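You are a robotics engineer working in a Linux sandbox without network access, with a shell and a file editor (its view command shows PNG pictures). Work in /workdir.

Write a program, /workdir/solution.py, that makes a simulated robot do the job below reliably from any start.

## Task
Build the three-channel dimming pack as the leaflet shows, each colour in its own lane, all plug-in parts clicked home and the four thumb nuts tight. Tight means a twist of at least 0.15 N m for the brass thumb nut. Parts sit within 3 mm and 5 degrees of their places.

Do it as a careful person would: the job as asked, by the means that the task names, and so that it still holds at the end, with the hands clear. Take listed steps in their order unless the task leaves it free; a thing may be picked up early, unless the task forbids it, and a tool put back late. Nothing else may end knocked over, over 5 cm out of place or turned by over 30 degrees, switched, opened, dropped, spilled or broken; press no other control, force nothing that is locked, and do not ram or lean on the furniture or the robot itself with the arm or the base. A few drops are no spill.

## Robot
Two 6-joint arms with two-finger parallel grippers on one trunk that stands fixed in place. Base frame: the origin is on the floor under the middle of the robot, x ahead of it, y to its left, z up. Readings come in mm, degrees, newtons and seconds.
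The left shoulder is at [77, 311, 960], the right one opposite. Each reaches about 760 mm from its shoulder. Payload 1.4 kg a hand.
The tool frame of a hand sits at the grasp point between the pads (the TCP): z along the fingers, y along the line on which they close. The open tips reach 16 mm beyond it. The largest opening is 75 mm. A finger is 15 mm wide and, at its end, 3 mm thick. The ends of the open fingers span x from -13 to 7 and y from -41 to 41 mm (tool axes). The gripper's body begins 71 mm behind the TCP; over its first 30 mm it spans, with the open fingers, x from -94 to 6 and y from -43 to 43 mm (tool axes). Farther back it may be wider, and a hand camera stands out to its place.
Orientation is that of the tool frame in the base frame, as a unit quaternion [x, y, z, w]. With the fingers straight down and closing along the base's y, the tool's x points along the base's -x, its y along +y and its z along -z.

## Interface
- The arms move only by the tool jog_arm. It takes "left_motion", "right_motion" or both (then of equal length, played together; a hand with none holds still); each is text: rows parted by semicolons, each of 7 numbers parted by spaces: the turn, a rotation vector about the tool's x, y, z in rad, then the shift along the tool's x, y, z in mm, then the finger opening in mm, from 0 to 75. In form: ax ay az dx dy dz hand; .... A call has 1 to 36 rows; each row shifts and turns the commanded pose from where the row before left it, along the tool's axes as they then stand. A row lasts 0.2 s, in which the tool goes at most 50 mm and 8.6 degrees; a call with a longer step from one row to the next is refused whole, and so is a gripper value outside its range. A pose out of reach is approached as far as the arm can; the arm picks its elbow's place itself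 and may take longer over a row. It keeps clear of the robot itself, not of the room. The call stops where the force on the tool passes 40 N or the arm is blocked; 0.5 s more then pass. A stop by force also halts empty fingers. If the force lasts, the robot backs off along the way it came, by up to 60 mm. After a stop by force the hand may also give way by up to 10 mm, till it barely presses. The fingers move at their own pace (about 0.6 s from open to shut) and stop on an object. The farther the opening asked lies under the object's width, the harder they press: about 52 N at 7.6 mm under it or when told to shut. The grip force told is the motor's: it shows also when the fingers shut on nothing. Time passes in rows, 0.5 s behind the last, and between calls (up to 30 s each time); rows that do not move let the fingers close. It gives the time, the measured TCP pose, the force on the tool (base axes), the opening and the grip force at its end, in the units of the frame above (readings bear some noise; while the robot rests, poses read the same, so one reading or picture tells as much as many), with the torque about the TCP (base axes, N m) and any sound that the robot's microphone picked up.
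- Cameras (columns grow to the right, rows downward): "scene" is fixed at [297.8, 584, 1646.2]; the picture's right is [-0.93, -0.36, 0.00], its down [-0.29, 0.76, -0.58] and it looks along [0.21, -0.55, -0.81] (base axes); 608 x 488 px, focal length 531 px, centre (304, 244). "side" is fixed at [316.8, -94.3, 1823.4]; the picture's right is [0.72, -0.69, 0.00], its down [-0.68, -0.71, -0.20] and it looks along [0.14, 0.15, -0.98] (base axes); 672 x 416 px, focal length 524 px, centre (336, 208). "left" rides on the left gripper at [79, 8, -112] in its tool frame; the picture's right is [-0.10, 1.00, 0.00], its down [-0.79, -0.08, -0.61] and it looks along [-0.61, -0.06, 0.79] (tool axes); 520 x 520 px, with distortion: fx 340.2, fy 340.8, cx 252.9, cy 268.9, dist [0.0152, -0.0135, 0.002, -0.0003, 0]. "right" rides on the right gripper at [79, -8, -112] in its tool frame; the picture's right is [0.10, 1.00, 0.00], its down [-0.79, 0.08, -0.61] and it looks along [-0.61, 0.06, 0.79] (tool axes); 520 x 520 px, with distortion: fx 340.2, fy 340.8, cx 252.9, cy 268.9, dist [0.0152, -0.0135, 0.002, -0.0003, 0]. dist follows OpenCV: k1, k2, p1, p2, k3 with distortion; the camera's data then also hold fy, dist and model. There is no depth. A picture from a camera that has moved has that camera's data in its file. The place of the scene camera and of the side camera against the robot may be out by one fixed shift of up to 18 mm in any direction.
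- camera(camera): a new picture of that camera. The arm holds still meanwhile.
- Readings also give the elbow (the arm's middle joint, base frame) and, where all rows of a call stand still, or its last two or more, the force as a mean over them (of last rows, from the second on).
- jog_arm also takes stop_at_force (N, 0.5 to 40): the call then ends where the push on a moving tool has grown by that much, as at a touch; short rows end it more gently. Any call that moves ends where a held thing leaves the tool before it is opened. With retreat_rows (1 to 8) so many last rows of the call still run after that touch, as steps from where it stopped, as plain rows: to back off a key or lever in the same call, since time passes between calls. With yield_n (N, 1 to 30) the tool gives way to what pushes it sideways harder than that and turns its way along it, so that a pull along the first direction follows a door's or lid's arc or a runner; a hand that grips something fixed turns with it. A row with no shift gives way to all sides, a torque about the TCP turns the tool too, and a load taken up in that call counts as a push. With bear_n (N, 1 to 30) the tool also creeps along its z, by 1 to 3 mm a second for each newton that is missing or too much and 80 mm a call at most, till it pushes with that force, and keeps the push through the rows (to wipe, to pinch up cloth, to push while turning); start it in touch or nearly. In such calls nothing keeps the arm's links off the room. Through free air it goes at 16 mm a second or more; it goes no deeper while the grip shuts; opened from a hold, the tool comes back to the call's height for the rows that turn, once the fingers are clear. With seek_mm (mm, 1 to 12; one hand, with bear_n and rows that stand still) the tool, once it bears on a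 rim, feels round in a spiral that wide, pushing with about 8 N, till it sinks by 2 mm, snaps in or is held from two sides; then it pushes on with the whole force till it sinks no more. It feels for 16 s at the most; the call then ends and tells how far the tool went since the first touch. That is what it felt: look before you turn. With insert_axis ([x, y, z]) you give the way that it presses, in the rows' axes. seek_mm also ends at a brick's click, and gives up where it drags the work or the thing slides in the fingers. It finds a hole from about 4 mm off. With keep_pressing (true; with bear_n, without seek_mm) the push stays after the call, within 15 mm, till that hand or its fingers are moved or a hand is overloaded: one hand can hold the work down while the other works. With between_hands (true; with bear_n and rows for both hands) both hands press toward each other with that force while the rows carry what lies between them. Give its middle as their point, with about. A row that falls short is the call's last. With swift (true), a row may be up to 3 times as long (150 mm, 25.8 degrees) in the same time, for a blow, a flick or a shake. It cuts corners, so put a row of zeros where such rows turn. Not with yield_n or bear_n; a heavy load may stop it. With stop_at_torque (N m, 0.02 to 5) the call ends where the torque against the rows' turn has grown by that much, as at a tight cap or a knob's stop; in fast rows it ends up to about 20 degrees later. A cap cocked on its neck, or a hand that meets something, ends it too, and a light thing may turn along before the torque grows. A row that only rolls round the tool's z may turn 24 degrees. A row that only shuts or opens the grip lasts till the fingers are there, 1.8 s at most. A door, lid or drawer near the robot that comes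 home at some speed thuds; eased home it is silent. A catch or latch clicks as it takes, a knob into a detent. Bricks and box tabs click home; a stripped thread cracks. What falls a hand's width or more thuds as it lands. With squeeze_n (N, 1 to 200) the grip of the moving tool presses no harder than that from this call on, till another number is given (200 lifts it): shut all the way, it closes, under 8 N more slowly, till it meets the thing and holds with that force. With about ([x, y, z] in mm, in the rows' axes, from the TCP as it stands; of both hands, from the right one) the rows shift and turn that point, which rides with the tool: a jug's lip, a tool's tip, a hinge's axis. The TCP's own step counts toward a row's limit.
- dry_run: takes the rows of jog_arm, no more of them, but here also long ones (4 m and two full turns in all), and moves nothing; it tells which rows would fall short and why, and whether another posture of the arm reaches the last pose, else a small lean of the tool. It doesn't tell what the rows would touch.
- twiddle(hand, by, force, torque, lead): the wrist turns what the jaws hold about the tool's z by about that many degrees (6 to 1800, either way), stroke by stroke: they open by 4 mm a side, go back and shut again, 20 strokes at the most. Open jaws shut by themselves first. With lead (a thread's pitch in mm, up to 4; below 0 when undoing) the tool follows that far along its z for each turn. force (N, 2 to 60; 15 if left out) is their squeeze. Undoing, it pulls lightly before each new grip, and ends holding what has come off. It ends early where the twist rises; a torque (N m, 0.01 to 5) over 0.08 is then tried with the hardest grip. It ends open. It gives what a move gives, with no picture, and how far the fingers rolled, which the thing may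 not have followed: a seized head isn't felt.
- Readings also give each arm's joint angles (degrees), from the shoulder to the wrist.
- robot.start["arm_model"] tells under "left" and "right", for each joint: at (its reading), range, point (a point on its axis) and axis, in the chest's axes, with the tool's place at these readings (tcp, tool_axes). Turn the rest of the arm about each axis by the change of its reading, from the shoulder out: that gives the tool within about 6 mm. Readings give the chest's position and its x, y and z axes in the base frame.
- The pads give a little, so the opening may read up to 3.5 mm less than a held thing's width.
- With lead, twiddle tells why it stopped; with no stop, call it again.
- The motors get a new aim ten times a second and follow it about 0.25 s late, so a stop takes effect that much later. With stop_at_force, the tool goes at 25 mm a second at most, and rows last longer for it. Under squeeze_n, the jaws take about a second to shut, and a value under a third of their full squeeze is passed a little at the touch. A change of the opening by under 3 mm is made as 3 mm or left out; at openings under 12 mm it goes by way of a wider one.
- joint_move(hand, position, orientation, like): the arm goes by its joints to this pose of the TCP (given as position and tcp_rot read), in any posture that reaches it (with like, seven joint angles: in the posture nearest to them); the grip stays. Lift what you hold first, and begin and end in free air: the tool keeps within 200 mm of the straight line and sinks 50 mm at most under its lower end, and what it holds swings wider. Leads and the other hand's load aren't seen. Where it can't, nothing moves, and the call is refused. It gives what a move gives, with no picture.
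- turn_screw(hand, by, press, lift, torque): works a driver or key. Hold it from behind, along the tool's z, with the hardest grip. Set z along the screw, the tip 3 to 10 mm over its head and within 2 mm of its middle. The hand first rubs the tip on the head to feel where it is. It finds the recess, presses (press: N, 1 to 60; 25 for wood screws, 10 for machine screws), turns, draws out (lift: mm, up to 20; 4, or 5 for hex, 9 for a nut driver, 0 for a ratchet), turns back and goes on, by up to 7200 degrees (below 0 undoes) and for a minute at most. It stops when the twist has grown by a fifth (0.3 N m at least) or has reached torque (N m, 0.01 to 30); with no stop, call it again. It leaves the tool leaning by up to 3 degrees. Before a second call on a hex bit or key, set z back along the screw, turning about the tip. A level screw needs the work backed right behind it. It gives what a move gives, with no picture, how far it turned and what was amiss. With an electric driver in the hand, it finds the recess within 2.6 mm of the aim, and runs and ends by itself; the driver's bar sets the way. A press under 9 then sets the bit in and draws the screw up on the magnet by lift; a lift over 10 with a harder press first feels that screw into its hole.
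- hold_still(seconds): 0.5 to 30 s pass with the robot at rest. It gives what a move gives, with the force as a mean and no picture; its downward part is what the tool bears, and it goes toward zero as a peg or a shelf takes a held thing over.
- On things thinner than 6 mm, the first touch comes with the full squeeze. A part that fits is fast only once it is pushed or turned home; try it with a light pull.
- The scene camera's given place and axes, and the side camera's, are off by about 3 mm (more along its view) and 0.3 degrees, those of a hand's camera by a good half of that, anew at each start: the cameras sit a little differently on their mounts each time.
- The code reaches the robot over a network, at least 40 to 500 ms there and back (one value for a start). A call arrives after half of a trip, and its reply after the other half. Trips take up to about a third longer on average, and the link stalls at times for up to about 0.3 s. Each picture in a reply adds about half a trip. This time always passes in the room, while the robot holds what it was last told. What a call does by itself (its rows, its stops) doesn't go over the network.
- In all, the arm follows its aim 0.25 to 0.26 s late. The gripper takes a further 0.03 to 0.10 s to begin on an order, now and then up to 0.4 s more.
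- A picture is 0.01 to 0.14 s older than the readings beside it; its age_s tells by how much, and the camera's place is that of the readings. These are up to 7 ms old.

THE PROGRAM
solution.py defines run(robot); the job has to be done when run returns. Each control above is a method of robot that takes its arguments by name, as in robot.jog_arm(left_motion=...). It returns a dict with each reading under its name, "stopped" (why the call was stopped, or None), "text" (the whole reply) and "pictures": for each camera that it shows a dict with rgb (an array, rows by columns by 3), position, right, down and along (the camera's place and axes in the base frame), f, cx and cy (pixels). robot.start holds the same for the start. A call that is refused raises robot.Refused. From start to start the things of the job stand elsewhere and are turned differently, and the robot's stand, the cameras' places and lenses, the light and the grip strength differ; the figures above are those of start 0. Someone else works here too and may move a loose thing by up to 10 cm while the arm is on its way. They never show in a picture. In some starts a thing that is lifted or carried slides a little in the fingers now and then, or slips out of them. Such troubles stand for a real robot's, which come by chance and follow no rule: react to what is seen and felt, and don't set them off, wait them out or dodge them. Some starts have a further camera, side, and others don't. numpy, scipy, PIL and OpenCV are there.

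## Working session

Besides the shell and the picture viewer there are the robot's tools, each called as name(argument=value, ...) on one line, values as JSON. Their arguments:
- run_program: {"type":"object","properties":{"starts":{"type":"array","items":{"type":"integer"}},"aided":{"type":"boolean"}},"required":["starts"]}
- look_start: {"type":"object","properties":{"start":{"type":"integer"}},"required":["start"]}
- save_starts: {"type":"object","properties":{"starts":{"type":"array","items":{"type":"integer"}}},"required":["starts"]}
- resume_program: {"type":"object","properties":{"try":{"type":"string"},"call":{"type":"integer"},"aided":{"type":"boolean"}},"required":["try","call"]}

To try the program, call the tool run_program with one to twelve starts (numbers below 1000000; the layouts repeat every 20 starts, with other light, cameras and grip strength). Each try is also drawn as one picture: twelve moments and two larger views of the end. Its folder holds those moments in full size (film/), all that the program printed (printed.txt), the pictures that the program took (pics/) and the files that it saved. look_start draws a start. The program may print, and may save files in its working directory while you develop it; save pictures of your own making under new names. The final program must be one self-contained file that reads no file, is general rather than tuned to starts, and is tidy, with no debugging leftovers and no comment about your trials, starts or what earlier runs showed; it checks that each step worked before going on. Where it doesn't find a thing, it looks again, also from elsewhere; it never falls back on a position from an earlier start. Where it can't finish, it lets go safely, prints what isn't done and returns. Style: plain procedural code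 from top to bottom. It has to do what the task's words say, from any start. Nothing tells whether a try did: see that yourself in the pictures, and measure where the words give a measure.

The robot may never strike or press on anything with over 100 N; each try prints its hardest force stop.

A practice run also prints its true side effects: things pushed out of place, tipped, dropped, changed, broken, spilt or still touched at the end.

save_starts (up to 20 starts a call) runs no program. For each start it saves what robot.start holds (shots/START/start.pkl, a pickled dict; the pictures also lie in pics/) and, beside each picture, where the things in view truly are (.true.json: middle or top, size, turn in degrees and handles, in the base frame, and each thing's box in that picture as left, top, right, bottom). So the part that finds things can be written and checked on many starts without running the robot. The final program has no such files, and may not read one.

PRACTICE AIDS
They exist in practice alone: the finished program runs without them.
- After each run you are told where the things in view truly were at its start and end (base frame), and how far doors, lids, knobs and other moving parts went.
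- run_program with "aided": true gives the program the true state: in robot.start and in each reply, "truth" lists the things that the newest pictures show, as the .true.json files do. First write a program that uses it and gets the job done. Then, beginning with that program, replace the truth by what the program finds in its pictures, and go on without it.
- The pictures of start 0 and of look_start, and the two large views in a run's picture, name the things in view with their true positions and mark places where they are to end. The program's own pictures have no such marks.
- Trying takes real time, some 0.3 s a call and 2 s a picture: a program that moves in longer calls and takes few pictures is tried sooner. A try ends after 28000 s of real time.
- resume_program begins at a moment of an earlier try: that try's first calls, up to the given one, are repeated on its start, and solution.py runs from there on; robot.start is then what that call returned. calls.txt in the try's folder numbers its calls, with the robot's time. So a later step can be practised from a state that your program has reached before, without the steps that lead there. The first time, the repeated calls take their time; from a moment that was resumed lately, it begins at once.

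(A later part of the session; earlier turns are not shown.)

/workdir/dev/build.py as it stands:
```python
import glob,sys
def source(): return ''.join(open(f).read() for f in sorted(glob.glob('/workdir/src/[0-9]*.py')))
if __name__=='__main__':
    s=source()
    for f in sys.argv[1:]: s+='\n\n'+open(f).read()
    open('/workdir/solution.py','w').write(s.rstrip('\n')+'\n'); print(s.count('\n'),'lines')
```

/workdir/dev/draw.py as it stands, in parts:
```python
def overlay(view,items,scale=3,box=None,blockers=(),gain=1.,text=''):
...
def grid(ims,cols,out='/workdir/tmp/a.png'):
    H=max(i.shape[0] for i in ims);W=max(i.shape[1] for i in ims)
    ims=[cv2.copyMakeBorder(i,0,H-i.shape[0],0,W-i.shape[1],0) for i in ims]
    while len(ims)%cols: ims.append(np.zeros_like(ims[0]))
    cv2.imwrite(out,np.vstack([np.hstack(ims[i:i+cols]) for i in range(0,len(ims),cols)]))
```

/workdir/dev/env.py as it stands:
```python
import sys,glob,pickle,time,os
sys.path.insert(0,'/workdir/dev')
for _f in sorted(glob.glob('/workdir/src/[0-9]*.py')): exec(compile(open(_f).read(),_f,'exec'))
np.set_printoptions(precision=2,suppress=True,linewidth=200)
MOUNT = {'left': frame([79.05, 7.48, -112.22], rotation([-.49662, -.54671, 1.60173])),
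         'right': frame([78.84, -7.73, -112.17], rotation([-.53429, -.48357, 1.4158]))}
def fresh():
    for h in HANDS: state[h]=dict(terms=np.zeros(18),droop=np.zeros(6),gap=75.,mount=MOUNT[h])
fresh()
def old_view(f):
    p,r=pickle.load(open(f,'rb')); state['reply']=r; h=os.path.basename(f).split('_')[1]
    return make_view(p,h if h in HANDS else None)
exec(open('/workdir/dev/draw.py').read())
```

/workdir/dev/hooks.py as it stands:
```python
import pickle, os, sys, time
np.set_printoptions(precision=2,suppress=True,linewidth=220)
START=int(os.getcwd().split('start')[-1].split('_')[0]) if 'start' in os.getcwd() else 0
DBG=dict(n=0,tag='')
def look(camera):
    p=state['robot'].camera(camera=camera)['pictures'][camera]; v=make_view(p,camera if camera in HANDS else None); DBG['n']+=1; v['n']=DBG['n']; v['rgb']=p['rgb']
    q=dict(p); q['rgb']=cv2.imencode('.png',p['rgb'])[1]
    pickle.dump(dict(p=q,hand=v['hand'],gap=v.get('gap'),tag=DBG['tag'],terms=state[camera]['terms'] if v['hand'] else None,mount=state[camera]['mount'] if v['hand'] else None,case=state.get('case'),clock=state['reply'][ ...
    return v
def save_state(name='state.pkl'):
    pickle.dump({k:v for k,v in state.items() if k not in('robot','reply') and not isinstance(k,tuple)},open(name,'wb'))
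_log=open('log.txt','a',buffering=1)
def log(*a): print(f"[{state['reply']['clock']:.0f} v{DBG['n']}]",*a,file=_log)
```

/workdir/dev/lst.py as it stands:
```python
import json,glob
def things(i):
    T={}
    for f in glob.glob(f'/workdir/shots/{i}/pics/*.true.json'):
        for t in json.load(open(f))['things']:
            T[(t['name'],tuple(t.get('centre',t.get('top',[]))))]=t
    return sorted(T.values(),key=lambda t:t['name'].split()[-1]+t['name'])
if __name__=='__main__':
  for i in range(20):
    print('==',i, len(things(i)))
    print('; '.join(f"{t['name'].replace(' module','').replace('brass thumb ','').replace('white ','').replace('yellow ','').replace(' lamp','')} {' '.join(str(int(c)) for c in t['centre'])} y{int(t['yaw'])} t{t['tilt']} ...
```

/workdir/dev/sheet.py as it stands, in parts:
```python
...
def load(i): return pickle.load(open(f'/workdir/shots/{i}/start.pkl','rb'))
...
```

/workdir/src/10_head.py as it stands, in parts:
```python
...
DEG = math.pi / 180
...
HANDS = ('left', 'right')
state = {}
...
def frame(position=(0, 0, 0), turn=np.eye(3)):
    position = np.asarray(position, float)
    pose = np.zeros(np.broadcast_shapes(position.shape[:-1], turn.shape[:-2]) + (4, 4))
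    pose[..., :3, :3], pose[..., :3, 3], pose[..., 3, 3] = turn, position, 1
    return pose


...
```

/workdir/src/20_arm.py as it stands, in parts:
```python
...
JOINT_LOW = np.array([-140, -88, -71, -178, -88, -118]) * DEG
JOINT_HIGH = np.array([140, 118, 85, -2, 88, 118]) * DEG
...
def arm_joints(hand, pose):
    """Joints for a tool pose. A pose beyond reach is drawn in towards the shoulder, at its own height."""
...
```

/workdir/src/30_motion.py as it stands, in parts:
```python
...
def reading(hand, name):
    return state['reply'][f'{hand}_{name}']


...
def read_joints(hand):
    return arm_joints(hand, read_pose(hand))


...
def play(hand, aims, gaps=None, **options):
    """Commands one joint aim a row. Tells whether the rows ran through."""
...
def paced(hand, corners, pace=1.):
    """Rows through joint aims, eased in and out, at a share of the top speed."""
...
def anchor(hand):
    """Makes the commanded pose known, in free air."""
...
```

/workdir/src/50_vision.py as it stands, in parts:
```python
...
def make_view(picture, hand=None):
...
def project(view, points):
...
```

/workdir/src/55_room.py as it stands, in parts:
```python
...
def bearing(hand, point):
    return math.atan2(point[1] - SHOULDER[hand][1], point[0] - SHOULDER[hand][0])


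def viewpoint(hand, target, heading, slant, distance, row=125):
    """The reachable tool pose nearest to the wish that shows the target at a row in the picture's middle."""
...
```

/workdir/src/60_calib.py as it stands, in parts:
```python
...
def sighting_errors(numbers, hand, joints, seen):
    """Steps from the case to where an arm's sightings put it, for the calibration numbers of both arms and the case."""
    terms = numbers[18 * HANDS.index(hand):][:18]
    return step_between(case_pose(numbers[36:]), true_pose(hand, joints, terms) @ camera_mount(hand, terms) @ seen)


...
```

run_program(starts=[1,2,5,6,8,9,13,14,16,19])

```text
start 1: the program ran to its end; ended at 362 s after 252 calls; force stops 0; side effects: none; picture: runs/011_start1/film.png
truly, at the start (base frame, mm): black face plate middle [476.0, -253.0, 778.0], turned -90.0 degrees; white outlet module middle [509.0, 323.0, 767.0], turned -90.0 degrees; white outlet module middle [509.0, 253.0, 767.0], turned -90.0 degrees; white outlet module middle [330.0, 84.0, 767.0], turned 33.0 degrees; yellow fuse middle [317.0, 319.0, 757.0], turned 121.0 degrees; yellow fuse middle [328.0, 38.0, 757.0], turned 0.0 degrees; yellow fuse middle [443.0, 158.0, 757.0], turned -139.0 degrees; red dimmer module middle [510.0, 173.0, 766.0], turned 117.0 degrees; green dimmer module middle [401.0, 197.0, 766.0], turned 107.0 degrees; blue dimmer module middle [219.0, 326.0, 760.0], turned -162.0 degrees; brass thumb nut middle [436.0, 397.0, 752.0], turned -1.0 degrees; brass thumb nut middle [231.0, 173.0, 746.0], turned -158.0 degrees; brass thumb nut middle [214.0, 234.0, 746.0], turned -50.0 degrees; brass thumb nut middle [304.0, 187.0, 757.0], turned 67.0 degrees; red lamp lens middle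 [359.0, -228.0, 758.0], turned -153.0 degrees; green lamp lens middle [383.0, -364.0, 758.0], turned 31.0 degrees
truly, at the end (base frame, mm): black face plate middle [476.0, -253.0, 778.0], turned -90.0 degrees; white outlet module middle [509.0, 323.0, 767.0], turned -90.0 degrees; white outlet module middle [509.0, 253.0, 767.0], turned -90.0 degrees; white outlet module middle [330.0, 84.0, 767.0], turned 33.0 degrees; yellow fuse middle [317.0, 319.0, 757.0], turned 121.0 degrees; yellow fuse middle [328.0, 38.0, 757.0], turned 0.0 degrees; yellow fuse middle [443.0, 158.0, 757.0], turned -139.0 degrees; red dimmer module middle [510.0, 173.0, 766.0], turned 117.0 degrees; green dimmer module middle [401.0, 197.0, 766.0], turned 107.0 degrees; blue dimmer module middle [219.0, 326.0, 760.0], turned -162.0 degrees; brass thumb nut middle [436.0, 397.0, 752.0], turned -1.0 degrees; brass thumb nut middle [231.0, 173.0, 746.0], turned -158.0 degrees; brass thumb nut middle [214.0, 234.0, 746.0], turned -50.0 degrees; brass thumb nut middle [304.0, 187.0, 757.0], turned 67.0 degrees; red lamp lens middle [359.0, -228.0, 758.0], turned -153.0 degrees; green lamp lens middle [383.0, -364.0, 758.0], turned 31.0 degrees

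start 2: the program ran to its end; ended at 362 s after 250 calls; force stops 0; side effects: none; picture: runs/011_start2/film.png
truly, at the start (base frame, mm): black face plate middle [576.0, -403.0, 778.0], turned -90.0 degrees; white outlet module middle [571.0, 175.0, 767.0], turned 96.0 degrees; white outlet module middle [618.0, 33.0, 767.0], turned 131.0 degrees; white outlet module middle [551.0, 35.0, 767.0], turned 139.0 degrees; yellow fuse middle [533.0, 157.0, 757.0], turned 87.0 degrees; yellow fuse middle [424.0, -70.0, 757.0], turned -180.0 degrees; yellow fuse middle [488.0, 4.0, 757.0], turned 86.0 degrees; red dimmer module middle [477.0, 53.0, 766.0], turned -106.0 degrees; green dimmer module middle [394.0, -119.0, 766.0], turned -179.0 degrees; blue dimmer module middle [433.0, 245.0, 761.0], turned 104.0 degrees; brass thumb nut middle [373.0, 198.0, 757.0], turned -172.0 degrees; brass thumb nut middle [388.0, 146.0, 757.0], turned -54.0 degrees; brass thumb nut middle [366.0, 23.0, 757.0], turned -46.0 degrees; brass thumb nut middle [334.0, 125.0, 749.0], turned -172.0 degrees; red lamp lens middle [419.0, -415.0, 758.0], turned 126.0 degrees; green lamp lens middle [378.0, -463.0, 758.0], turned 93.0 degrees
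truly, at the end (base frame, mm): black face plate middle [576.0, -403.0, 778.0], turned -90.0 degrees; white outlet module middle [571.0, 175.0, 767.0], turned 96.0 degrees; white outlet module middle [618.0, 33.0, 767.0], turned 131.0 degrees; white outlet module middle [551.0, 35.0, 767.0], turned 139.0 degrees; yellow fuse middle [533.0, 157.0, 757.0], turned 87.0 degrees; yellow fuse middle [424.0, -70.0, 757.0], turned -180.0 degrees; yellow fuse middle [488.0, 4.0, 757.0], turned 86.0 degrees; red dimmer module middle [477.0, 53.0, 766.0], turned -106.0 degrees; green dimmer module middle [394.0, -119.0, 766.0], turned -179.0 degrees; blue dimmer module middle [433.0, 245.0, 761.0], turned 104.0 degrees; brass thumb nut middle [373.0, 198.0, 757.0], turned -172.0 degrees; brass thumb nut middle [388.0, 146.0, 757.0], turned -54.0 degrees; brass thumb nut middle [366.0, 23.0, 757.0], turned -46.0 degrees; brass thumb nut middle [334.0, 125.0, 749.0], turned -172.0 degrees; red lamp lens middle [419.0, -415.0, 758.0], turned 126.0 degrees; green lamp lens middle [378.0, -463.0, 758.0], turned 93.0 degrees

start 5: the program ran to its end; ended at 392 s after 251 calls; force stops 0; side effects: none; picture: runs/011_start5/film.png
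truly, at the start (base frame, mm): black face plate middle [476.0, -353.0, 778.0], turned -90.0 degrees; white outlet module middle [509.0, 223.0, 767.0], turned -90.0 degrees; white outlet module middle [509.0, 153.0, 767.0], turned -90.0 degrees; white outlet module middle [477.0, 90.0, 767.0], turned -157.0 degrees; yellow fuse middle [249.0, 223.0, 757.0], turned -3.0 degrees; yellow fuse middle [467.0, 190.0, 757.0], turned 100.0 degrees; yellow fuse middle [413.0, 103.0, 757.0], turned -127.0 degrees; red dimmer module middle [310.0, -101.0, 766.0], turned 158.0 degrees; green dimmer module middle [374.0, 83.0, 774.0], turned -90.0 degrees; blue dimmer module middle [418.0, 308.0, 754.0], turned -158.0 degrees; brass thumb nut middle [400.0, 208.0, 757.0], turned 28.0 degrees; brass thumb nut middle [250.0, 120.0, 757.0], turned 148.0 degrees; brass thumb nut middle [260.0, 36.0, 757.0], turned 72.0 degrees; brass thumb nut middle [307.0, 95.0, 757.0], turned -111.0 degrees; red lamp lens middle [299.0, -349.0, 758.0], turned -90.0 degrees; green lamp lens middle [291.0, -395.0, 758.0], turned -136.0 degrees
truly, at the end (base frame, mm): black face plate middle [476.0, -353.0, 778.0], turned -90.0 degrees; white outlet module middle [509.0, 223.0, 767.0], turned -90.0 degrees; white outlet module middle [509.0, 153.0, 767.0], turned -90.0 degrees; white outlet module middle [477.0, 90.0, 767.0], turned -157.0 degrees; yellow fuse middle [249.0, 223.0, 757.0], turned -3.0 degrees; yellow fuse middle [467.0, 190.0, 757.0], turned 100.0 degrees; yellow fuse middle [413.0, 103.0, 757.0], turned -127.0 degrees; red dimmer module middle [310.0, -101.0, 766.0], turned 158.0 degrees; green dimmer module middle [374.0, 83.0, 774.0], turned -90.0 degrees; blue dimmer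 module middle [418.0, 308.0, 754.0], turned -158.0 degrees; brass thumb nut middle [400.0, 208.0, 757.0], turned 28.0 degrees; brass thumb nut middle [250.0, 120.0, 757.0], turned 148.0 degrees; brass thumb nut middle [298.0, -2.0, 757.0], turned 71.0 degrees; brass thumb nut middle [307.0, 95.0, 757.0], turned -111.0 degrees; red lamp lens middle [299.0, -349.0, 758.0], turned -90.0 degrees; green lamp lens middle [291.0, -395.0, 758.0], turned -136.0 degrees

start 6: the program ran to its end; ended at 495 s after 251 calls; force stops 0; side effects: none; picture: runs/011_start6/film.png
truly, at the start (base frame, mm): black face plate middle [526.0, -303.0, 778.0], turned -90.0 degrees; white outlet module middle [559.0, 273.0, 767.0], turned -90.0 degrees; white outlet module middle [559.0, 203.0, 767.0], turned -90.0 degrees; white outlet module middle [559.0, 133.0, 767.0], turned -90.0 degrees; yellow fuse middle [597.0, 352.0, 751.0], turned 165.0 degrees; yellow fuse middle [506.0, 240.0, 757.0], turned 13.0 degrees; yellow fuse middle [494.0, 133.0, 762.0], turned -90.0 degrees; red dimmer module middle [443.0, 114.0, 766.0], turned 42.0 degrees; green dimmer module middle [372.0, 15.0, 766.0], turned 135.0 degrees; blue dimmer module middle [284.0, 331.0, 755.0], turned 70.0 degrees; brass thumb nut middle [380.0, 259.0, 757.0], turned 141.0 degrees; brass thumb nut middle [309.0, 134.0, 757.0], turned 72.0 degrees; brass thumb nut middle [363.0, 103.0, 757.0], turned -40.0 degrees; brass thumb nut middle [281.0, 211.0, 746.0], turned -178.0 degrees; red lamp lens middle [324.0, -409.0, 758.0], turned -103.0 degrees; green lamp lens middle [432.0, -351.0, 758.0], turned -156.0 degrees
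truly, at the end (base frame, mm): black face plate middle [526.0, -303.0, 778.0], turned -90.0 degrees; white outlet module middle [559.0, 273.0, 767.0], turned -90.0 degrees; white outlet module middle [559.0, 203.0, 767.0], turned -90.0 degrees; white outlet module middle [559.0, 133.0, 767.0], turned -90.0 degrees; yellow fuse middle [597.0, 352.0, 751.0], turned 165.0 degrees; yellow fuse middle [506.0, 240.0, 757.0], turned 13.0 degrees; yellow fuse middle [494.0, 133.0, 762.0], turned -90.0 degrees; red dimmer module middle [443.0, 114.0, 766.0], turned 42.0 degrees; green dimmer module middle [372.0, 15.0, 766.0], turned 135.0 degrees; blue dimmer module middle [284.0, 331.0, 755.0], turned 70.0 degrees; brass thumb nut middle [380.0, 259.0, 757.0], turned 141.0 degrees; brass thumb nut middle [309.0, 134.0, 757.0], turned 72.0 degrees; brass thumb nut middle [363.0, 103.0, 757.0], turned -40.0 degrees; brass thumb nut middle [281.0, 211.0, 746.0], turned -178.0 degrees; red lamp lens middle [324.0, -409.0, 758.0], turned -103.0 degrees; green lamp lens middle [432.0, -351.0, 758.0], turned -156.0 degrees

start 8: the program ran to its end; ended at 387 s after 250 calls; force stops 0; side effects: none; picture: runs/011_start8/film.png
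truly, at the start (base frame, mm): black face plate middle [526.0, -353.0, 778.0], turned -90.0 degrees; white outlet module middle [559.0, 223.0, 767.0], turned -90.0 degrees; white outlet module middle [559.0, 153.0, 767.0], turned -90.0 degrees; white outlet module middle [559.0, 83.0, 767.0], turned -90.0 degrees; yellow fuse middle [544.0, 304.0, 751.0], turned 163.0 degrees; yellow fuse middle [500.0, 191.0, 757.0], turned -67.0 degrees; yellow fuse middle [511.0, 152.0, 757.0], turned 88.0 degrees; red dimmer module middle [424.0, 153.0, 774.0], turned -90.0 degrees; green dimmer module middle [424.0, 83.0, 774.0], turned -90.0 degrees; blue dimmer module middle [449.0, 294.0, 762.0], turned 70.0 degrees; brass thumb nut middle [324.0, 204.0, 757.0], turned 156.0 degrees; brass thumb nut middle [398.0, 19.0, 757.0], turned 18.0 degrees; brass thumb nut middle [280.0, 28.0, 746.0], turned -22.0 degrees; brass thumb nut middle [352.0, 139.0, 757.0], turned -80.0 degrees; red lamp lens middle [348.0, -362.0, 758.0], turned -115.0 degrees; green lamp lens middle [362.0, -409.0, 758.0], turned 83.0 degrees
truly, at the end (base frame, mm): black face plate middle [526.0, -353.0, 778.0], turned -90.0 degrees; white outlet module middle [559.0, 223.0, 767.0], turned -90.0 degrees; white outlet module middle [559.0, 153.0, 767.0], turned -90.0 degrees; white outlet module middle [559.0, 83.0, 767.0], turned -90.0 degrees; yellow fuse middle [544.0, 304.0, 751.0], turned 163.0 degrees; yellow fuse middle [500.0, 191.0, 757.0], turned -67.0 degrees; yellow fuse middle [511.0, 152.0, 757.0], turned 88.0 degrees; red dimmer module middle [424.0, 153.0, 774.0], turned -90.0 degrees; green dimmer module middle [424.0, 83.0, 774.0], turned -90.0 degrees; blue dimmer module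 middle [472.0, 383.0, 755.0], turned 67.0 degrees; brass thumb nut middle [324.0, 204.0, 757.0], turned 156.0 degrees; brass thumb nut middle [398.0, 19.0, 757.0], turned 18.0 degrees; brass thumb nut middle [280.0, 28.0, 746.0], turned -22.0 degrees; brass thumb nut middle [352.0, 139.0, 757.0], turned -80.0 degrees; red lamp lens middle [348.0, -362.0, 758.0], turned -115.0 degrees; green lamp lens middle [362.0, -409.0, 758.0], turned 83.0 degrees

start 9: the program ran to its end; ended at 438 s after 251 calls; force stops 0; side effects: none; picture: runs/011_start9/film.png
truly, at the start (base frame, mm): black face plate middle [476.0, -353.0, 778.0], turned -90.0 degrees; white outlet module middle [604.0, 226.0, 757.0], turned 1.0 degrees; white outlet module middle [386.0, 64.0, 767.0], turned 49.0 degrees; white outlet module middle [508.0, 57.0, 767.0], turned 174.0 degrees; yellow fuse middle [342.0, 298.0, 746.0], turned 161.0 degrees; yellow fuse middle [519.0, 107.0, 757.0], turned -41.0 degrees; yellow fuse middle [457.0, 95.0, 757.0], turned -52.0 degrees; red dimmer module middle [398.0, 168.0, 766.0], turned -170.0 degrees; green dimmer module middle [286.0, -99.0, 766.0], turned -62.0 degrees; blue dimmer module middle [225.0, 288.0, 756.0], turned 178.0 degrees; brass thumb nut middle [495.0, 293.0, 749.0], turned -108.0 degrees; brass thumb nut middle [235.0, 140.0, 751.0], turned -59.0 degrees; brass thumb nut middle [274.0, 186.0, 757.0], turned 96.0 degrees; brass thumb nut middle [329.0, 100.0, 757.0], turned -164.0 degrees; red lamp lens middle [275.0, -470.0, 758.0], turned 152.0 degrees; green lamp lens middle [314.0, -398.0, 758.0], turned -81.0 degrees
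truly, at the end (base frame, mm): black face plate middle [476.0, -353.0, 778.0], turned -90.0 degrees; white outlet module middle [604.0, 226.0, 757.0], turned 1.0 degrees; white outlet module middle [386.0, 64.0, 767.0], turned 49.0 degrees; white outlet module middle [508.0, 57.0, 767.0], turned 174.0 degrees; yellow fuse middle [342.0, 298.0, 746.0], turned 161.0 degrees; yellow fuse middle [519.0, 107.0, 757.0], turned -41.0 degrees; yellow fuse middle [457.0, 95.0, 757.0], turned -52.0 degrees; red dimmer module middle [398.0, 168.0, 766.0], turned -170.0 degrees; green dimmer module middle [286.0, -99.0, 766.0], turned -62.0 degrees; blue dimmer module middle [225.0, 288.0, 756.0], turned 178.0 degrees; brass thumb nut middle [495.0, 293.0, 749.0], turned -108.0 degrees; brass thumb nut middle [235.0, 140.0, 751.0], turned -59.0 degrees; brass thumb nut middle [274.0, 186.0, 757.0], turned 96.0 degrees; brass thumb nut middle [329.0, 100.0, 757.0], turned -164.0 degrees; red lamp lens middle [275.0, -470.0, 758.0], turned 152.0 degrees; green lamp lens middle [314.0, -398.0, 758.0], turned -81.0 degrees

start 13: the program crashed; ended at 69 s after 51 calls; force stops 0; side effects: none; picture: runs/011_start13/film.png
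truly, at the start (base frame, mm): black face plate middle [426.0, -403.0, 778.0], turned -90.0 degrees; white outlet module middle [459.0, 173.0, 767.0], turned -90.0 degrees; white outlet module middle [459.0, 103.0, 767.0], turned -90.0 degrees; white outlet module middle [459.0, 33.0, 767.0], turned -90.0 degrees; yellow fuse middle [355.0, 227.0, 757.0], turned 40.0 degrees; yellow fuse middle [383.0, 140.0, 757.0], turned -10.0 degrees; yellow fuse middle [411.0, 55.0, 757.0], turned 158.0 degrees; red dimmer module middle [317.0, 127.0, 766.0], turned -148.0 degrees; green dimmer module middle [245.0, -95.0, 766.0], turned 173.0 degrees; blue dimmer module middle [235.0, 223.0, 766.0], turned 164.0 degrees; brass thumb nut middle [225.0, -147.0, 757.0], turned 123.0 degrees; brass thumb nut middle [277.0, -15.0, 757.0], turned -13.0 degrees; brass thumb nut middle [216.0, 63.0, 757.0], turned 56.0 degrees; brass thumb nut middle [199.0, 114.0, 757.0], turned 140.0 degrees; red lamp lens middle [277.0, -414.0, 758.0], turned 116.0 degrees; green lamp lens middle [315.0, -377.0, 758.0], turned 141.0 degrees
truly, at the end (base frame, mm): black face plate middle [426.0, -403.0, 778.0], turned -90.0 degrees; white outlet module middle [459.0, 173.0, 767.0], turned -90.0 degrees; white outlet module middle [459.0, 103.0, 767.0], turned -90.0 degrees; white outlet module middle [459.0, 33.0, 767.0], turned -90.0 degrees; yellow fuse middle [355.0, 227.0, 757.0], turned 40.0 degrees; yellow fuse middle [383.0, 140.0, 757.0], turned -10.0 degrees; yellow fuse middle [411.0, 55.0, 757.0], turned 158.0 degrees; red dimmer module middle [317.0, 127.0, 766.0], turned -148.0 degrees; green dimmer module middle [245.0, -95.0, 766.0], turned 173.0 degrees; blue dimmer module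 middle [235.0, 223.0, 766.0], turned 164.0 degrees; brass thumb nut middle [225.0, -147.0, 757.0], turned 123.0 degrees; brass thumb nut middle [277.0, -15.0, 757.0], turned -13.0 degrees; brass thumb nut middle [216.0, 63.0, 757.0], turned 56.0 degrees; brass thumb nut middle [199.0, 114.0, 757.0], turned 140.0 degrees; red lamp lens middle [277.0, -414.0, 758.0], turned 116.0 degrees; green lamp lens middle [315.0, -377.0, 758.0], turned 141.0 degrees
Traceback (most recent call last):
  File "solution.py", line 826, in run
    p=[c[0]+x,c[1]+y,755]; look_at(h,p,bearing(h,p)+turn*DEG,sl*DEG,300)
                           ~~~~~~~^^^^^^^^^^^^^^^^^^^^^^^^^^^^^^^^^^^^^^
  File "solution.py", line 649, in look_at
    travel(hand, pose)
    ~~~~~~^^^^^^^^^^^^
  File "solution.py", line 588, in travel
    follow(hand, np.vstack([straight(hand, start, lift), across, straight(hand, drop, goal)]), pace, gap)
    ~~~~~~^^^^^^^^^^^^^^^^^^^^^^^^^^^^^^^^^^^^^^^^^^^^^^^^^^^^^^^^^^^^^^^^^^^^^^^^^^^^^^^^^^^^^^^^^^^^^^^
  File "solution.py", line 260, in follow
    if not play(hand, rows, None if gap is None else [gap] * len(rows)):
           ~~~~^^^^^^^^^^^^^^^^^^^^^^^^^^^^^^^^^^^^^^^^^^^^^^^^^^^^^^^^
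  File "solution.py", line 221, in play
    state['reply'] = state['robot'].jog_arm(**{hand + '_motion': '; '.join(rows[first:first + 36])}, **options)
                     ~~~~~~~~~~~~~~~~~~~~~~^^^^^^^^^^^^^^^^^^^^^^^^^^^^^^^^^^^^^^^^^^^^^^^^^^^^^^^^^^^^^^^^^^^^
Refused: row 6 steps farther than a row can; nothing moved

start 14: the program ran to its end; ended at 438 s after 252 calls; force stops 0; side effects: none; picture: runs/011_start14/film.png
truly, at the start (base frame, mm): black face plate middle [476.0, -353.0, 778.0], turned -90.0 degrees; white outlet module middle [470.0, 262.0, 767.0], turned 73.0 degrees; white outlet module middle [509.0, 153.0, 767.0], turned -90.0 degrees; white outlet module middle [512.0, 73.0, 767.0], turned 108.0 degrees; yellow fuse middle [314.0, 237.0, 757.0], turned -96.0 degrees; yellow fuse middle [328.0, -24.0, 757.0], turned 175.0 degrees; yellow fuse middle [355.0, -227.0, 757.0], turned -75.0 degrees; red dimmer module middle [395.0, 107.0, 766.0], turned -80.0 degrees; green dimmer module middle [296.0, -81.0, 766.0], turned 125.0 degrees; blue dimmer module middle [408.0, 232.0, 766.0], turned 109.0 degrees; brass thumb nut middle [284.0, 296.0, 752.0], turned 179.0 degrees; brass thumb nut middle [304.0, 25.0, 757.0], turned 113.0 degrees; brass thumb nut middle [253.0, 35.0, 757.0], turned -54.0 degrees; brass thumb nut middle [317.0, 80.0, 757.0], turned -113.0 degrees; red lamp lens middle [365.0, -463.0, 758.0], turned 121.0 degrees; green lamp lens middle [296.0, -443.0, 758.0], turned -4.0 degrees
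truly, at the end (base frame, mm): black face plate middle [476.0, -353.0, 778.0], turned -90.0 degrees; white outlet module middle [470.0, 262.0, 767.0], turned 73.0 degrees; white outlet module middle [509.0, 153.0, 767.0], turned -90.0 degrees; white outlet module middle [512.0, 73.0, 767.0], turned 108.0 degrees; yellow fuse middle [314.0, 237.0, 757.0], turned -96.0 degrees; yellow fuse middle [328.0, -24.0, 757.0], turned 175.0 degrees; yellow fuse middle [355.0, -227.0, 757.0], turned -75.0 degrees; red dimmer module middle [395.0, 107.0, 766.0], turned -80.0 degrees; green dimmer module middle [296.0, -81.0, 766.0], turned 125.0 degrees; blue dimmer module middle [408.0, 232.0, 766.0], turned 109.0 degrees; brass thumb nut middle [284.0, 296.0, 752.0], turned 179.0 degrees; brass thumb nut middle [304.0, 25.0, 757.0], turned 113.0 degrees; brass thumb nut middle [253.0, 35.0, 757.0], turned -54.0 degrees; brass thumb nut middle [317.0, 80.0, 757.0], turned -113.0 degrees; red lamp lens middle [365.0, -463.0, 758.0], turned 121.0 degrees; green lamp lens middle [296.0, -443.0, 758.0], turned -4.0 degrees

start 16: the program ran to its end; ended at 405 s after 251 calls; force stops 0; side effects: none; picture: runs/011_start16/film.png
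truly, at the start (base frame, mm): black face plate middle [576.0, -253.0, 778.0], turned -90.0 degrees; white outlet module middle [706.0, 351.0, 754.0], turned 92.0 degrees; white outlet module middle [420.0, 32.0, 767.0], turned -87.0 degrees; white outlet module middle [559.0, 163.0, 767.0], turned 51.0 degrees; yellow fuse middle [329.0, 322.0, 751.0], turned 171.0 degrees; yellow fuse middle [411.0, 95.0, 757.0], turned 4.0 degrees; yellow fuse middle [573.0, 277.0, 757.0], turned 86.0 degrees; red dimmer module middle [474.0, 253.0, 774.0], turned -90.0 degrees; green dimmer module middle [532.0, 275.0, 766.0], turned -83.0 degrees; blue dimmer module middle [457.0, 399.0, 762.0], turned 53.0 degrees; brass thumb nut middle [541.0, 326.0, 757.0], turned -101.0 degrees; brass thumb nut middle [350.0, 244.0, 757.0], turned -167.0 degrees; brass thumb nut middle [416.0, 195.0, 757.0], turned -152.0 degrees; brass thumb nut middle [399.0, 137.0, 757.0], turned -90.0 degrees; red lamp lens middle [388.0, -284.0, 758.0], turned 160.0 degrees; green lamp lens middle [398.0, -324.0, 758.0], turned -123.0 degrees
truly, at the end (base frame, mm): black face plate middle [576.0, -253.0, 778.0], turned -90.0 degrees; white outlet module middle [706.0, 351.0, 754.0], turned 92.0 degrees; white outlet module middle [420.0, 32.0, 767.0], turned -87.0 degrees; white outlet module middle [559.0, 163.0, 767.0], turned 51.0 degrees; yellow fuse middle [329.0, 322.0, 751.0], turned 171.0 degrees; yellow fuse middle [411.0, 95.0, 757.0], turned 4.0 degrees; yellow fuse middle [573.0, 277.0, 757.0], turned 86.0 degrees; red dimmer module middle [474.0, 253.0, 774.0], turned -90.0 degrees; green dimmer module middle [532.0, 275.0, 766.0], turned -83.0 degrees; blue dimmer module middle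 [429.0, 482.0, 755.0], turned 46.0 degrees; brass thumb nut middle [541.0, 326.0, 757.0], turned -101.0 degrees; brass thumb nut middle [350.0, 244.0, 757.0], turned -167.0 degrees; brass thumb nut middle [416.0, 195.0, 757.0], turned -152.0 degrees; brass thumb nut middle [399.0, 137.0, 757.0], turned -90.0 degrees; red lamp lens middle [388.0, -284.0, 758.0], turned 160.0 degrees; green lamp lens middle [398.0, -324.0, 758.0], turned -123.0 degrees

start 19: the program ran to its end; ended at 372 s after 251 calls; force stops 0; side effects: none; picture: runs/011_start19/film.png
truly, at the start (base frame, mm): black face plate middle [426.0, -253.0, 778.0], turned -90.0 degrees; white outlet module middle [459.0, 323.0, 767.0], turned -90.0 degrees; white outlet module middle [459.0, 253.0, 767.0], turned -90.0 degrees; white outlet module middle [425.0, 181.0, 767.0], turned -23.0 degrees; yellow fuse middle [228.0, 398.0, 751.0], turned 36.0 degrees; yellow fuse middle [241.0, 18.0, 757.0], turned -77.0 degrees; yellow fuse middle [254.0, 82.0, 757.0], turned 118.0 degrees; red dimmer module middle [363.0, 159.0, 766.0], turned -95.0 degrees; green dimmer module middle [392.0, 250.0, 766.0], turned -180.0 degrees; blue dimmer module middle [355.0, 347.0, 766.0], turned 116.0 degrees; brass thumb nut middle [184.0, 331.0, 749.0], turned -65.0 degrees; brass thumb nut middle [222.0, 130.0, 757.0], turned -124.0 degrees; brass thumb nut middle [292.0, 232.0, 757.0], turned -161.0 degrees; brass thumb nut middle [204.0, 204.0, 757.0], turned -115.0 degrees; red lamp lens middle [247.0, -218.0, 758.0], turned -28.0 degrees; green lamp lens middle [316.0, -356.0, 758.0], turned 50.0 degrees
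truly, at the end (base frame, mm): black face plate middle [426.0, -253.0, 778.0], turned -90.0 degrees; white outlet module middle [459.0, 323.0, 767.0], turned -90.0 degrees; white outlet module middle [459.0, 253.0, 767.0], turned -90.0 degrees; white outlet module middle [425.0, 181.0, 767.0], turned -23.0 degrees; yellow fuse middle [228.0, 398.0, 751.0], turned 36.0 degrees; yellow fuse middle [241.0, 18.0, 757.0], turned -77.0 degrees; yellow fuse middle [254.0, 82.0, 757.0], turned 118.0 degrees; red dimmer module middle [363.0, 159.0, 766.0], turned -95.0 degrees; green dimmer module middle [392.0, 250.0, 766.0], turned -180.0 degrees; blue dimmer module middle [355.0, 347.0, 766.0], turned 116.0 degrees; brass thumb nut middle [184.0, 331.0, 749.0], turned -65.0 degrees; brass thumb nut middle [222.0, 130.0, 757.0], turned -124.0 degrees; brass thumb nut middle [292.0, 232.0, 757.0], turned -161.0 degrees; brass thumb nut middle [204.0, 204.0, 757.0], turned -115.0 degrees; red lamp lens middle [247.0, -218.0, 758.0], turned -28.0 degrees; green lamp lens middle [316.0, -356.0, 758.0], turned 50.0 degrees
```

```bash
cd /workdir/dev; cat >> env.py <<'EOF'
from lst import things
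def load_state(run):
    state.update(pickle.load(open(f'/workdir/runs/{run}/state.pkl','rb')))
def load_view(run,n,own=False):
    d=pickle.load(open(f'/workdir/runs/{run}/v{n:04d}.pkl','rb')); p=d['p']; p['rgb']=cv2.imdecode(p['rgb'],1); h=d['hand']
    if h:
        state['reply']={h+'_finger_gap':d['gap']}; state[h]['mount']=d['mount']
        if own: state[h]['terms']=d['terms']
    v=make_view(p,h); v.update(rgb=p['rgb'],tag=d['tag'],n=n,case=d['case']); return v
def tags(run):
    f=f'/workdir/runs/{run}/tags.pkl'
    if not os.path.exists(f): pickle.dump({int(g[-8:-4]):pickle.load(open(g,'rb'))['tag'] for g in sorted(glob.glob(f'/workdir/runs/{run}/v*.pkl'))},open(f,'wb'))
    return pickle.load(open(f,'rb'))
def views(run,tag): return [load_view(run,n) for n,t in tags(run).items() if t==tag]
DATA={0:'010_start0',**{i:f'011_start{i}' for i in (1,2,5,6,8,9,14,16,19)}}
U6=np.array([1,1,1,DEG,DEG,DEG])
EOF
cat > t7.py <<'EOF'
from env import *
for i,run in DATA.items():
    load_state(run); c=state['numbers'][36:]
    print(i,'case-mat',(c[:2]-state['mat'][:2,3]).round(1),'z %.1f yaw %.1f'%(c[2],c[3]/DEG))
    for h in HANDS:
        j,s,w=[np.array(x) for x in zip(*state[h]['sightings'])]; e=sighting_errors(state['numbers'],h,j,s)/U6; t=state[h]['terms']
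        print('   ',h[0],len(j),'off',(t[:6]/DEG).round(1),'sag',t[7:11]/DEG,'rms',np.sqrt((e**2).mean(0)))
EOF
python3 t7.py; cat > t8.py <<'EOF'
from env import *
ims=[]
for i,ks in ((0,'nut'),(1,'nut'),(14,'nut'),(9,'nut')):
    run=DATA[i]; load_state(run)
    for k,t in enumerate(things(i)):
        if ks in t['name'] and (t['tilt']>20 or t['foot_top_z'][0]<745):
            for v in views(run,f'part {k}'): ims.append(overlay(v,[],3,tuple(np.r_[project(v,np.array(t['centre']))-35,project(v,np.array(t['centre']))+35].astype(int)),text=f"{i} t{t['tilt']}"))
grid(ims,9)
EOF
python3 t8.py
```

```text
0 case-mat [-1.   2.4] z 2.7 yaw -0.5
    l 20 off [-0.2 -1.1  0.2 -0.4 -0.7  0.3] sag [0.07 0.01 0.51 0.67] rms [0.66 0.97 0.55 0.08 0.1  0.12]
    r 20 off [ 0.  -0.4  0.1  1.3 -1.4  3.6] sag [ 0.07 -0.08  0.37  0.44] rms [0.58 0.7  0.63 0.07 0.1  0.11]
1 case-mat [13.  2.] z 0.9 yaw -0.6
    l 11 off [-0.5 -0.5 -0.6 -3.3  0.1  1.3] sag [0.04 0.04 0.51 0.35] rms [0.58 0.69 0.37 0.09 0.25 0.13]
    r 20 off [ 0.4 -0.5 -0.1 -2.4 -3.   3.9] sag [ 0.05 -0.03  0.42  0.82] rms [0.79 0.91 0.52 0.08 0.16 0.15]
2 case-mat [-7.8  3.2] z 3.0 yaw -0.8
    l 20 off [ 0.3 -1.1  0.7  0.3 -1.3  0.4] sag [0.07 0.07 0.44 0.8 ] rms [1.   0.99 0.83 0.07 0.13 0.17]
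    r 20 off [-1.  -0.2 -0.7  3.1  0.1 -2.4] sag [0.06 0.03 0.69 0.56] rms [2.4  1.43 2.23 0.18 0.39 0.18]
5 case-mat [1.5 4.9] z 1.8 yaw -0.8
    l 20 off [-0.5 -0.5  0.3 -1.4  0.5 -0.9] sag [ 0.05 -0.01  0.5   0.82] rms [0.72 1.01 0.77 0.09 0.21 0.15]
    r 20 off [-1.2  0.  -0.4  0.2  1.   1.2] sag [0.02 0.04 0.52 0.48] rms [0.65 1.11 0.58 0.1  0.15 0.15]
6 case-mat [  6.  -14.2] z 1.7 yaw -3.0
    l 20 off [-2.7 -0.  -0.6 -4.2  0.8 -0.8] sag [ 0.06 -0.08  0.44  0.35] rms [1.15 1.49 0.89 0.12 0.19 0.17]
    r 20 off [-2.5  0.2 -0.4  2.1 -1.9  0.6] sag [ 0.04 -0.02  0.49  0.52] rms [1.1  1.13 0.86 0.11 0.17 0.2 ]
8 case-mat [-1.3  8.8] z 2.9 yaw -0.3
    l 20 off [-0.  -0.5 -0.   0.4  0.8 -1.1] sag [ 0.07 -0.02  0.69  0.45] rms [0.88 0.94 0.71 0.06 0.14 0.15]
    r 20 off [-0.9 -0.2 -0.4  0.7  1.1 -2. ] sag [0.05 0.   0.7  0.52] rms [0.76 0.82 0.49 0.09 0.15 0.12]
9 case-mat [-5.8  1.6] z 0.1 yaw -1.2
    l 20 off [-1.4 -0.8  1.1 -1.9  1.  -2.5] sag [ 0.07 -0.03  0.52  0.42] rms [1.29 1.12 1.09 0.15 0.18 0.21]
    r 20 off [-1.6  0.4  0.1  1.7  1.3  4.7] sag [0.01 0.01 0.44 0.44] rms [0.93 1.3  0.73 0.14 0.15 0.19]
14 case-mat [-1.5 12.6] z 1.8 yaw 0.7
    l 20 off [ 0.6 -0.1 -0.   1.5  0.7 -1.5] sag [0.03 0.02 0.42 0.57] rms [0.87 1.05 0.66 0.07 0.17 0.14]
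    r 20 off [ 0.8 -0.7  0.5 -1.  -0.4  2.1] sag [ 0.05 -0.    0.56  0.6 ] rms [0.61 0.83 0.46 0.07 0.15 0.12]
16 case-mat [-3.  25.2] z 2.9 yaw 2.1
    l 19 off [ 2.1  0.7 -0.6  4.5  0.4 -2.9] sag [ 0.01 -0.05  0.3   0.66] rms [2.94 1.46 2.39 0.2  0.44 0.13]
    r 20 off [ 1.6 -1.   1.  -2.  -0.   2.1] sag [ 0.1  -0.18  0.54  0.03] rms [1.21 0.91 1.27 0.14 0.18 0.19]
19 case-mat [ 2.  12.5] z 1.5 yaw 1.1
    l 20 off [ 1.2  0.2 -0.8  0.9  0.7  0.8] sag [0.02 0.13 0.37 0.5 ] rms [0.83 1.12 0.64 0.09 0.18 0.21]
    r 20 off [ 1.7 -0.  -0.6 -1.6 -2.3  4.3] sag [ 0.05 -0.    0.56  0.33] rms [1.04 0.87 0.56 0.11 0.19 0.16]
```

View /workdir/tmp/a.png

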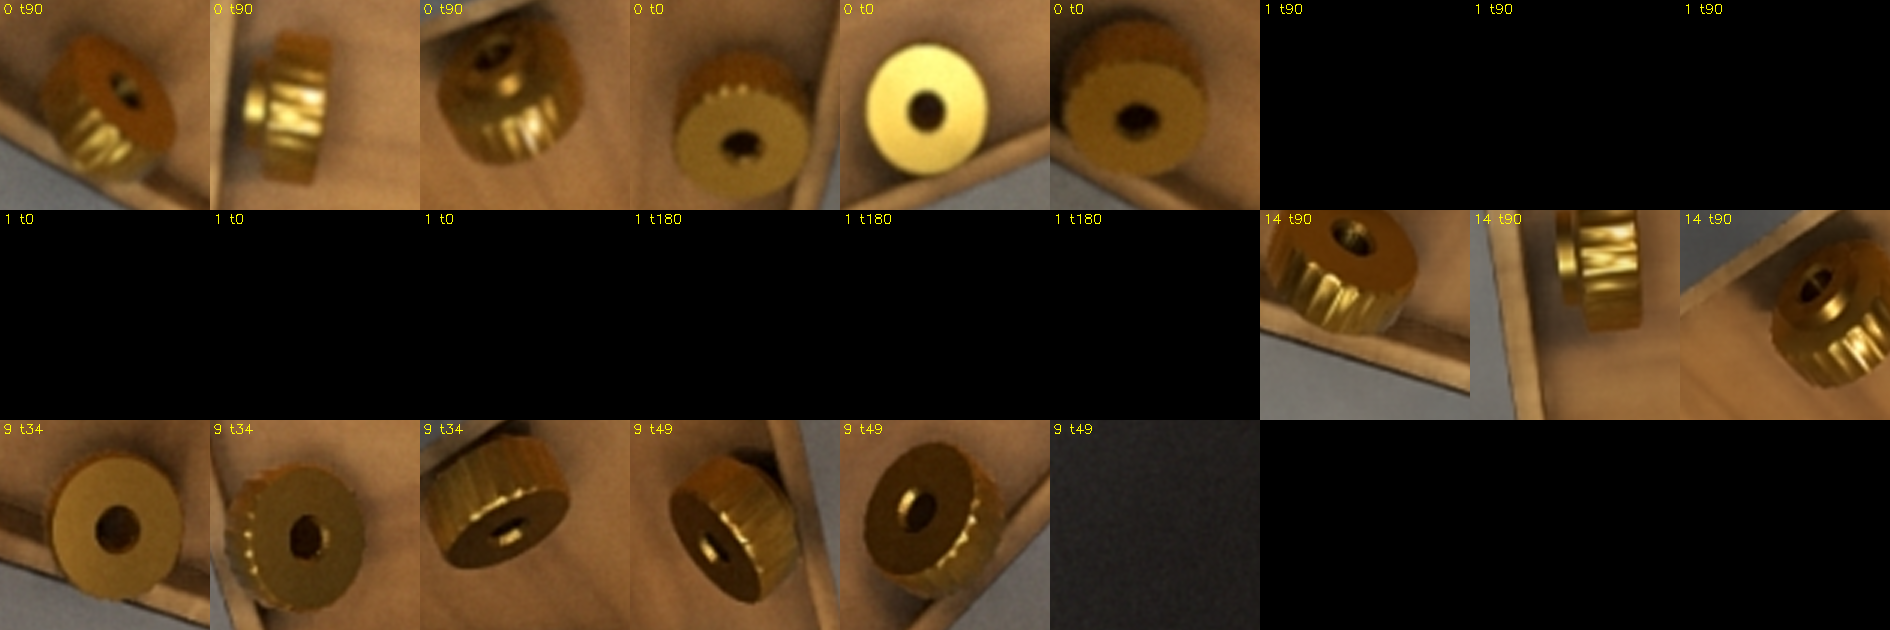

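```bash
cd /workdir/dev; cat > t8.py <<'EOF'
from env import *
run=DATA[1]; load_state(run)
for n,t in list(tags(run).items())[58:84]:
    v=load_view(run,n); print(n,t,v['hand'],v['tool'][:3,3].round(0),(v['joints']/DEG).round(0))
EOF
python3 t8.py; sed -n 128,132p ../runs/011_start1/calls.txt | cut -c1-200; cat > t9.py <<'EOF'
from env import *
run='011_start13'; load_state(run); print(open('/workdir/runs/011_start13/log.txt').read()[-400:])
v=load_view(run,max(tags(run))); print(v['n'],v['hand'],v['joints']/DEG,v['tool'][:3,3])
state['mat']=frame([400,-150,740]); h='right'
for x,turn,sl in ((-160,-50,25),(-160,50,25),(-40,0,5),(60,-40,30),(60,40,30)):
    p=[400+x,-150-330,755]; P,c=viewpoint(h,p,bearing(h,p)+turn*DEG,sl*DEG,300); print(P[:3,3],arm_joints(h,P)/DEG)
EOF
python3 t9.py
```

```text
59 near right [ 388. -108.  824.] [  30.   13.   56. -116.    3.   -4.]
60 near right [409. -84. 827.] [ 31.  34.   5. -49.  12.  33.]
61 survey left [299.  27. 929.] [-50.  21.   1. -24.  -8. -53.]
62 survey left [258.   2. 932.] [-54.  19.   2. -24.   8.  50.]
63 survey left [387.  21. 931.] [-40.  38. -25. -19.  -0.  -1.]
64 survey left [494.  58. 923.] [-27.  49. -42. -18. -14. -45.]
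65 survey left [451.  -6. 926.] [-39.  47. -40. -19.  14.  43.]
66 survey left [290. 200. 932.] [-26.  -4.  29. -28.  -8. -54.]
67 survey left [259. 162. 932.] [-32.  -5.  30. -27.   8.  51.]
68 survey left [412. 170. 932.] [-20.  34. -18. -12.  -0.  -1.]
69 survey left [489. 207. 927.] [-12.  35. -20. -23. -11. -44.]
70 survey left [470. 155. 928.] [-19.  34. -17. -24.  10.  41.]
71 survey left [270. 359. 932.] [ 13. -12.  35. -27.  -9. -54.]
72 survey left [271. 316. 931.] [  8. -12.  36. -26.   8.  51.]
73 survey left [425. 348. 933.] [  9.  38. -24.  -5.  -1.   6.]
74 survey left [475. 368. 926.] [ 10.  30. -12. -26. -11. -45.]
75 survey left [475. 310. 929.] [  2.  29. -11. -25.  10.  42.]
76 part 0 left [315. 322. 833.] [ 12.   2.  49. -57. -23. -66.]
77 part 0 left [352. 321. 826.] [  5.  27.  18. -37.  -0.  -1.]
78 part 0 left [316. 317. 834.] [ -2.   1.  49. -57.  23.  64.]
79 part 1 left [328.  42. 835.] [-39.  24.  20. -51. -23. -64.]
80 part 1 left [351.  11. 827.] [-44.  52. -24. -19.   0.  -1.]
81 part 1 left [326.  36. 836.] [-48.  24.  20. -51.  22.  61.]
82 part 2 left [442. 161. 835.] [-16.  30.  10. -48. -23. -64.]
83 part 2 left [465. 149. 830.] [-20.  47. -17. -31.   0.  -1.]
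84 part 2 left [440. 155. 835.] [-24.  30.  11. -48.  23.  61.]
128 208.7 s jog_arm
129 208.9 s camera
130 211.0 s jog_arm
131 211.2 s camera
132 213.4 s jog_arm
[-2.94  0.33  0.79 -0.11  0.33  0.23] 0.09
[68 v23] 23 right 0.72 1054 [-1.36 -0.65  0.31 -0.11  0.21 -0.01] 0.06
[68 v23] [ 400.87 -138.91    0.52    0.01] 68.5
[68 v23] [ 0.42 -0.33  0.62 -0.19  0.97 -1.32  0.    0.03  0.05  0.5   0.4  -0.  ] [ 0.79 -0.58  1.06]
[68 v23] [ 0.84 -0.02  0.18 -0.97 -1.03  1.41 -0.    0.   -0.    0.71  0.43 -0.  ] [-0.96 -1.38  1.25]
[68 v23] case-mat [ 0.87 11.09]

23 right [ 20.34  63.39 -49.88  -2.24   4.84  -4.97] [ 448.81 -134.6   850.24]
[ 244.76 -449.64  931.55] [-41.68  -6.57  30.77 -30.33  -8.17 -52.88]
[ 209.28 -480.59  931.55] [-47.73  -7.35  31.44 -30.32   8.11  52.29]
[ 374.87 -486.48  933.47] [-30.68  36.66 -22.33  -9.54   0.02  -0.28]
[ 441.91 -437.73  928.21] [-19.72  26.99  -8.15 -29.82 -10.6  -43.49]
[ 415.23 -490.47  928.21] [-28.31  26.29  -7.11 -30.23  10.52  43.07]
```

```bash
cd /workdir/dev; cat > t8.py <<'EOF'
from env import *
run=DATA[1]; load_state(run)
for n,t in list(tags(run).items())[84:124:3]:
    v=load_view(run,n); print(n,t,v['hand'],v['tool'][:3,3].round(0),(v['joints']/DEG).round(0),v['image'].mean().round())
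EOF
python3 t8.py; grep -v -E "jog_arm$|camera$" ../runs/011_start1/calls.txt | head
```

```text
85 part 5 left [222. 331. 849.] [ 20. -22.  63. -46. -22. -67.] 75.0
88 part 6 left [400. 186. 850.] [-12.  22.  19. -44. -26. -67.] 92.0
91 part 7 left [511. 164. 845.] [-13.  45. -17. -33. -24. -63.] 94.0
94 part 8 left [518. 323. 849.] [  6.  40. -10. -38. -20. -62.] 106.0
97 part 9 left [555. 320. 844.] [  2.  72. -68.  -5.   1.  -1.] 98.0
100 part 10 left [553. 321. 849.] [  3.  71. -68.  -4.   1.  -0.] 105.0
103 part 11 left [548. 355. 860.] [  6.  70. -68.  -3.   3.   3.] 90.0
106 part 12 left [547. 355. 857.] [  6.  70. -68.  -3.   3.   3.] 90.0
109 part 13 left [547. 362. 863.] [  7.  70. -68.  -3.   3.   4.] 93.0
112 part 14 left [545. 365. 863.] [  7.  70. -68.  -2.   3.   5.] 92.0
115 near left [546. 374. 868.] [  8.  69. -68.  -3.   4.   6.] 100.0
118 near left [361. 494. 961.] [ 30.  32. -21.  -3.  16.  39.] 99.0
121 near left [322. 501. 968.] [ 34.  26. -14.  -2.  18.  41.] 94.0
1 0.9 s joint_move
2 1.8 s joint_move
```

```bash
cd /workdir/dev; cat > t8.py <<'EOF'
from env import *
run=DATA[1]; load_state(run)
for n,t in list(tags(run).items())[93:99]:
    v=load_view(run,n); print(n,t,v['hand'],v['tool'][:3,3].round(0),(v['joints']/DEG).round(1),v['image'].mean().round())
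EOF
python3 t8.py; cat > x1.py <<'EOF'
def run(robot):
    state.update(robot=robot,reply=robot.start)
    for h in HANDS: state[h]=dict(terms=np.zeros(18),droop=np.zeros(6),gap=75.)
    h='left'; anchor(h); JOINT_LOW[2]=-80*DEG; JOINT_HIGH[3]=3*DEG
    def go(q):
        q=np.array(q)*DEG; play(h,paced(h,[state[h]['aim'],q])); t=state['reply']['text']
        print((state[h]['aim']/DEG).round(1),(read_joints(h)/DEG).round(1),reading(h,'joint angles')[3:5],state['reply']['stopped'],[l for l in t.split('\n') if not l.startswith(('left_','right_','chest','clock','left joints'))])
    for e in (-40,-52,-57,-60,-63,-66,-68,-60,-50,-30): go([0,45-(e+40)/2,e,-50,0,0])
    anchor(h)
    for w in (-20,-10,-6,-4,-3,-10,-30): go([0,30,-20,w,0,0])
    for b in (-55,-62,-40): go([0,30-(b+20)/2,b,-5,0,0])
    go([0,20,0,-30,0,0])
    for r in (100,110,114,117,100): go([0,20,0,-30,0,r])
    for r in (50,70,80,85,50): go([0,20,0,-30,r,0])
EOF
cd ..; python3 dev/build.py dev/hooks.py dev/x1.py
```

```text
94 part 8 left [518. 323. 849.] [  6.   40.   -9.6 -37.9 -20.4 -62.2] 106.0
95 part 8 left [551. 322. 851.] [  2.7  65.8 -57.6 -10.1   1.   -0.9] 100.0
96 part 8 left [550. 321. 839.] [  2.5  72.6 -68.2  -3.9   1.1  -0.8] 99.0
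97 part 9 left [555. 320. 844.] [  2.3  72.  -68.2  -5.    1.2  -1.2] 98.0
98 part 9 left [553. 321. 855.] [  2.4  70.7 -68.2  -3.9   1.4  -0.4] 100.0
99 part 9 left [553. 322. 850.] [  2.6  71.3 -68.2  -4.2   1.4  -0.3] 93.0
820 lines
```

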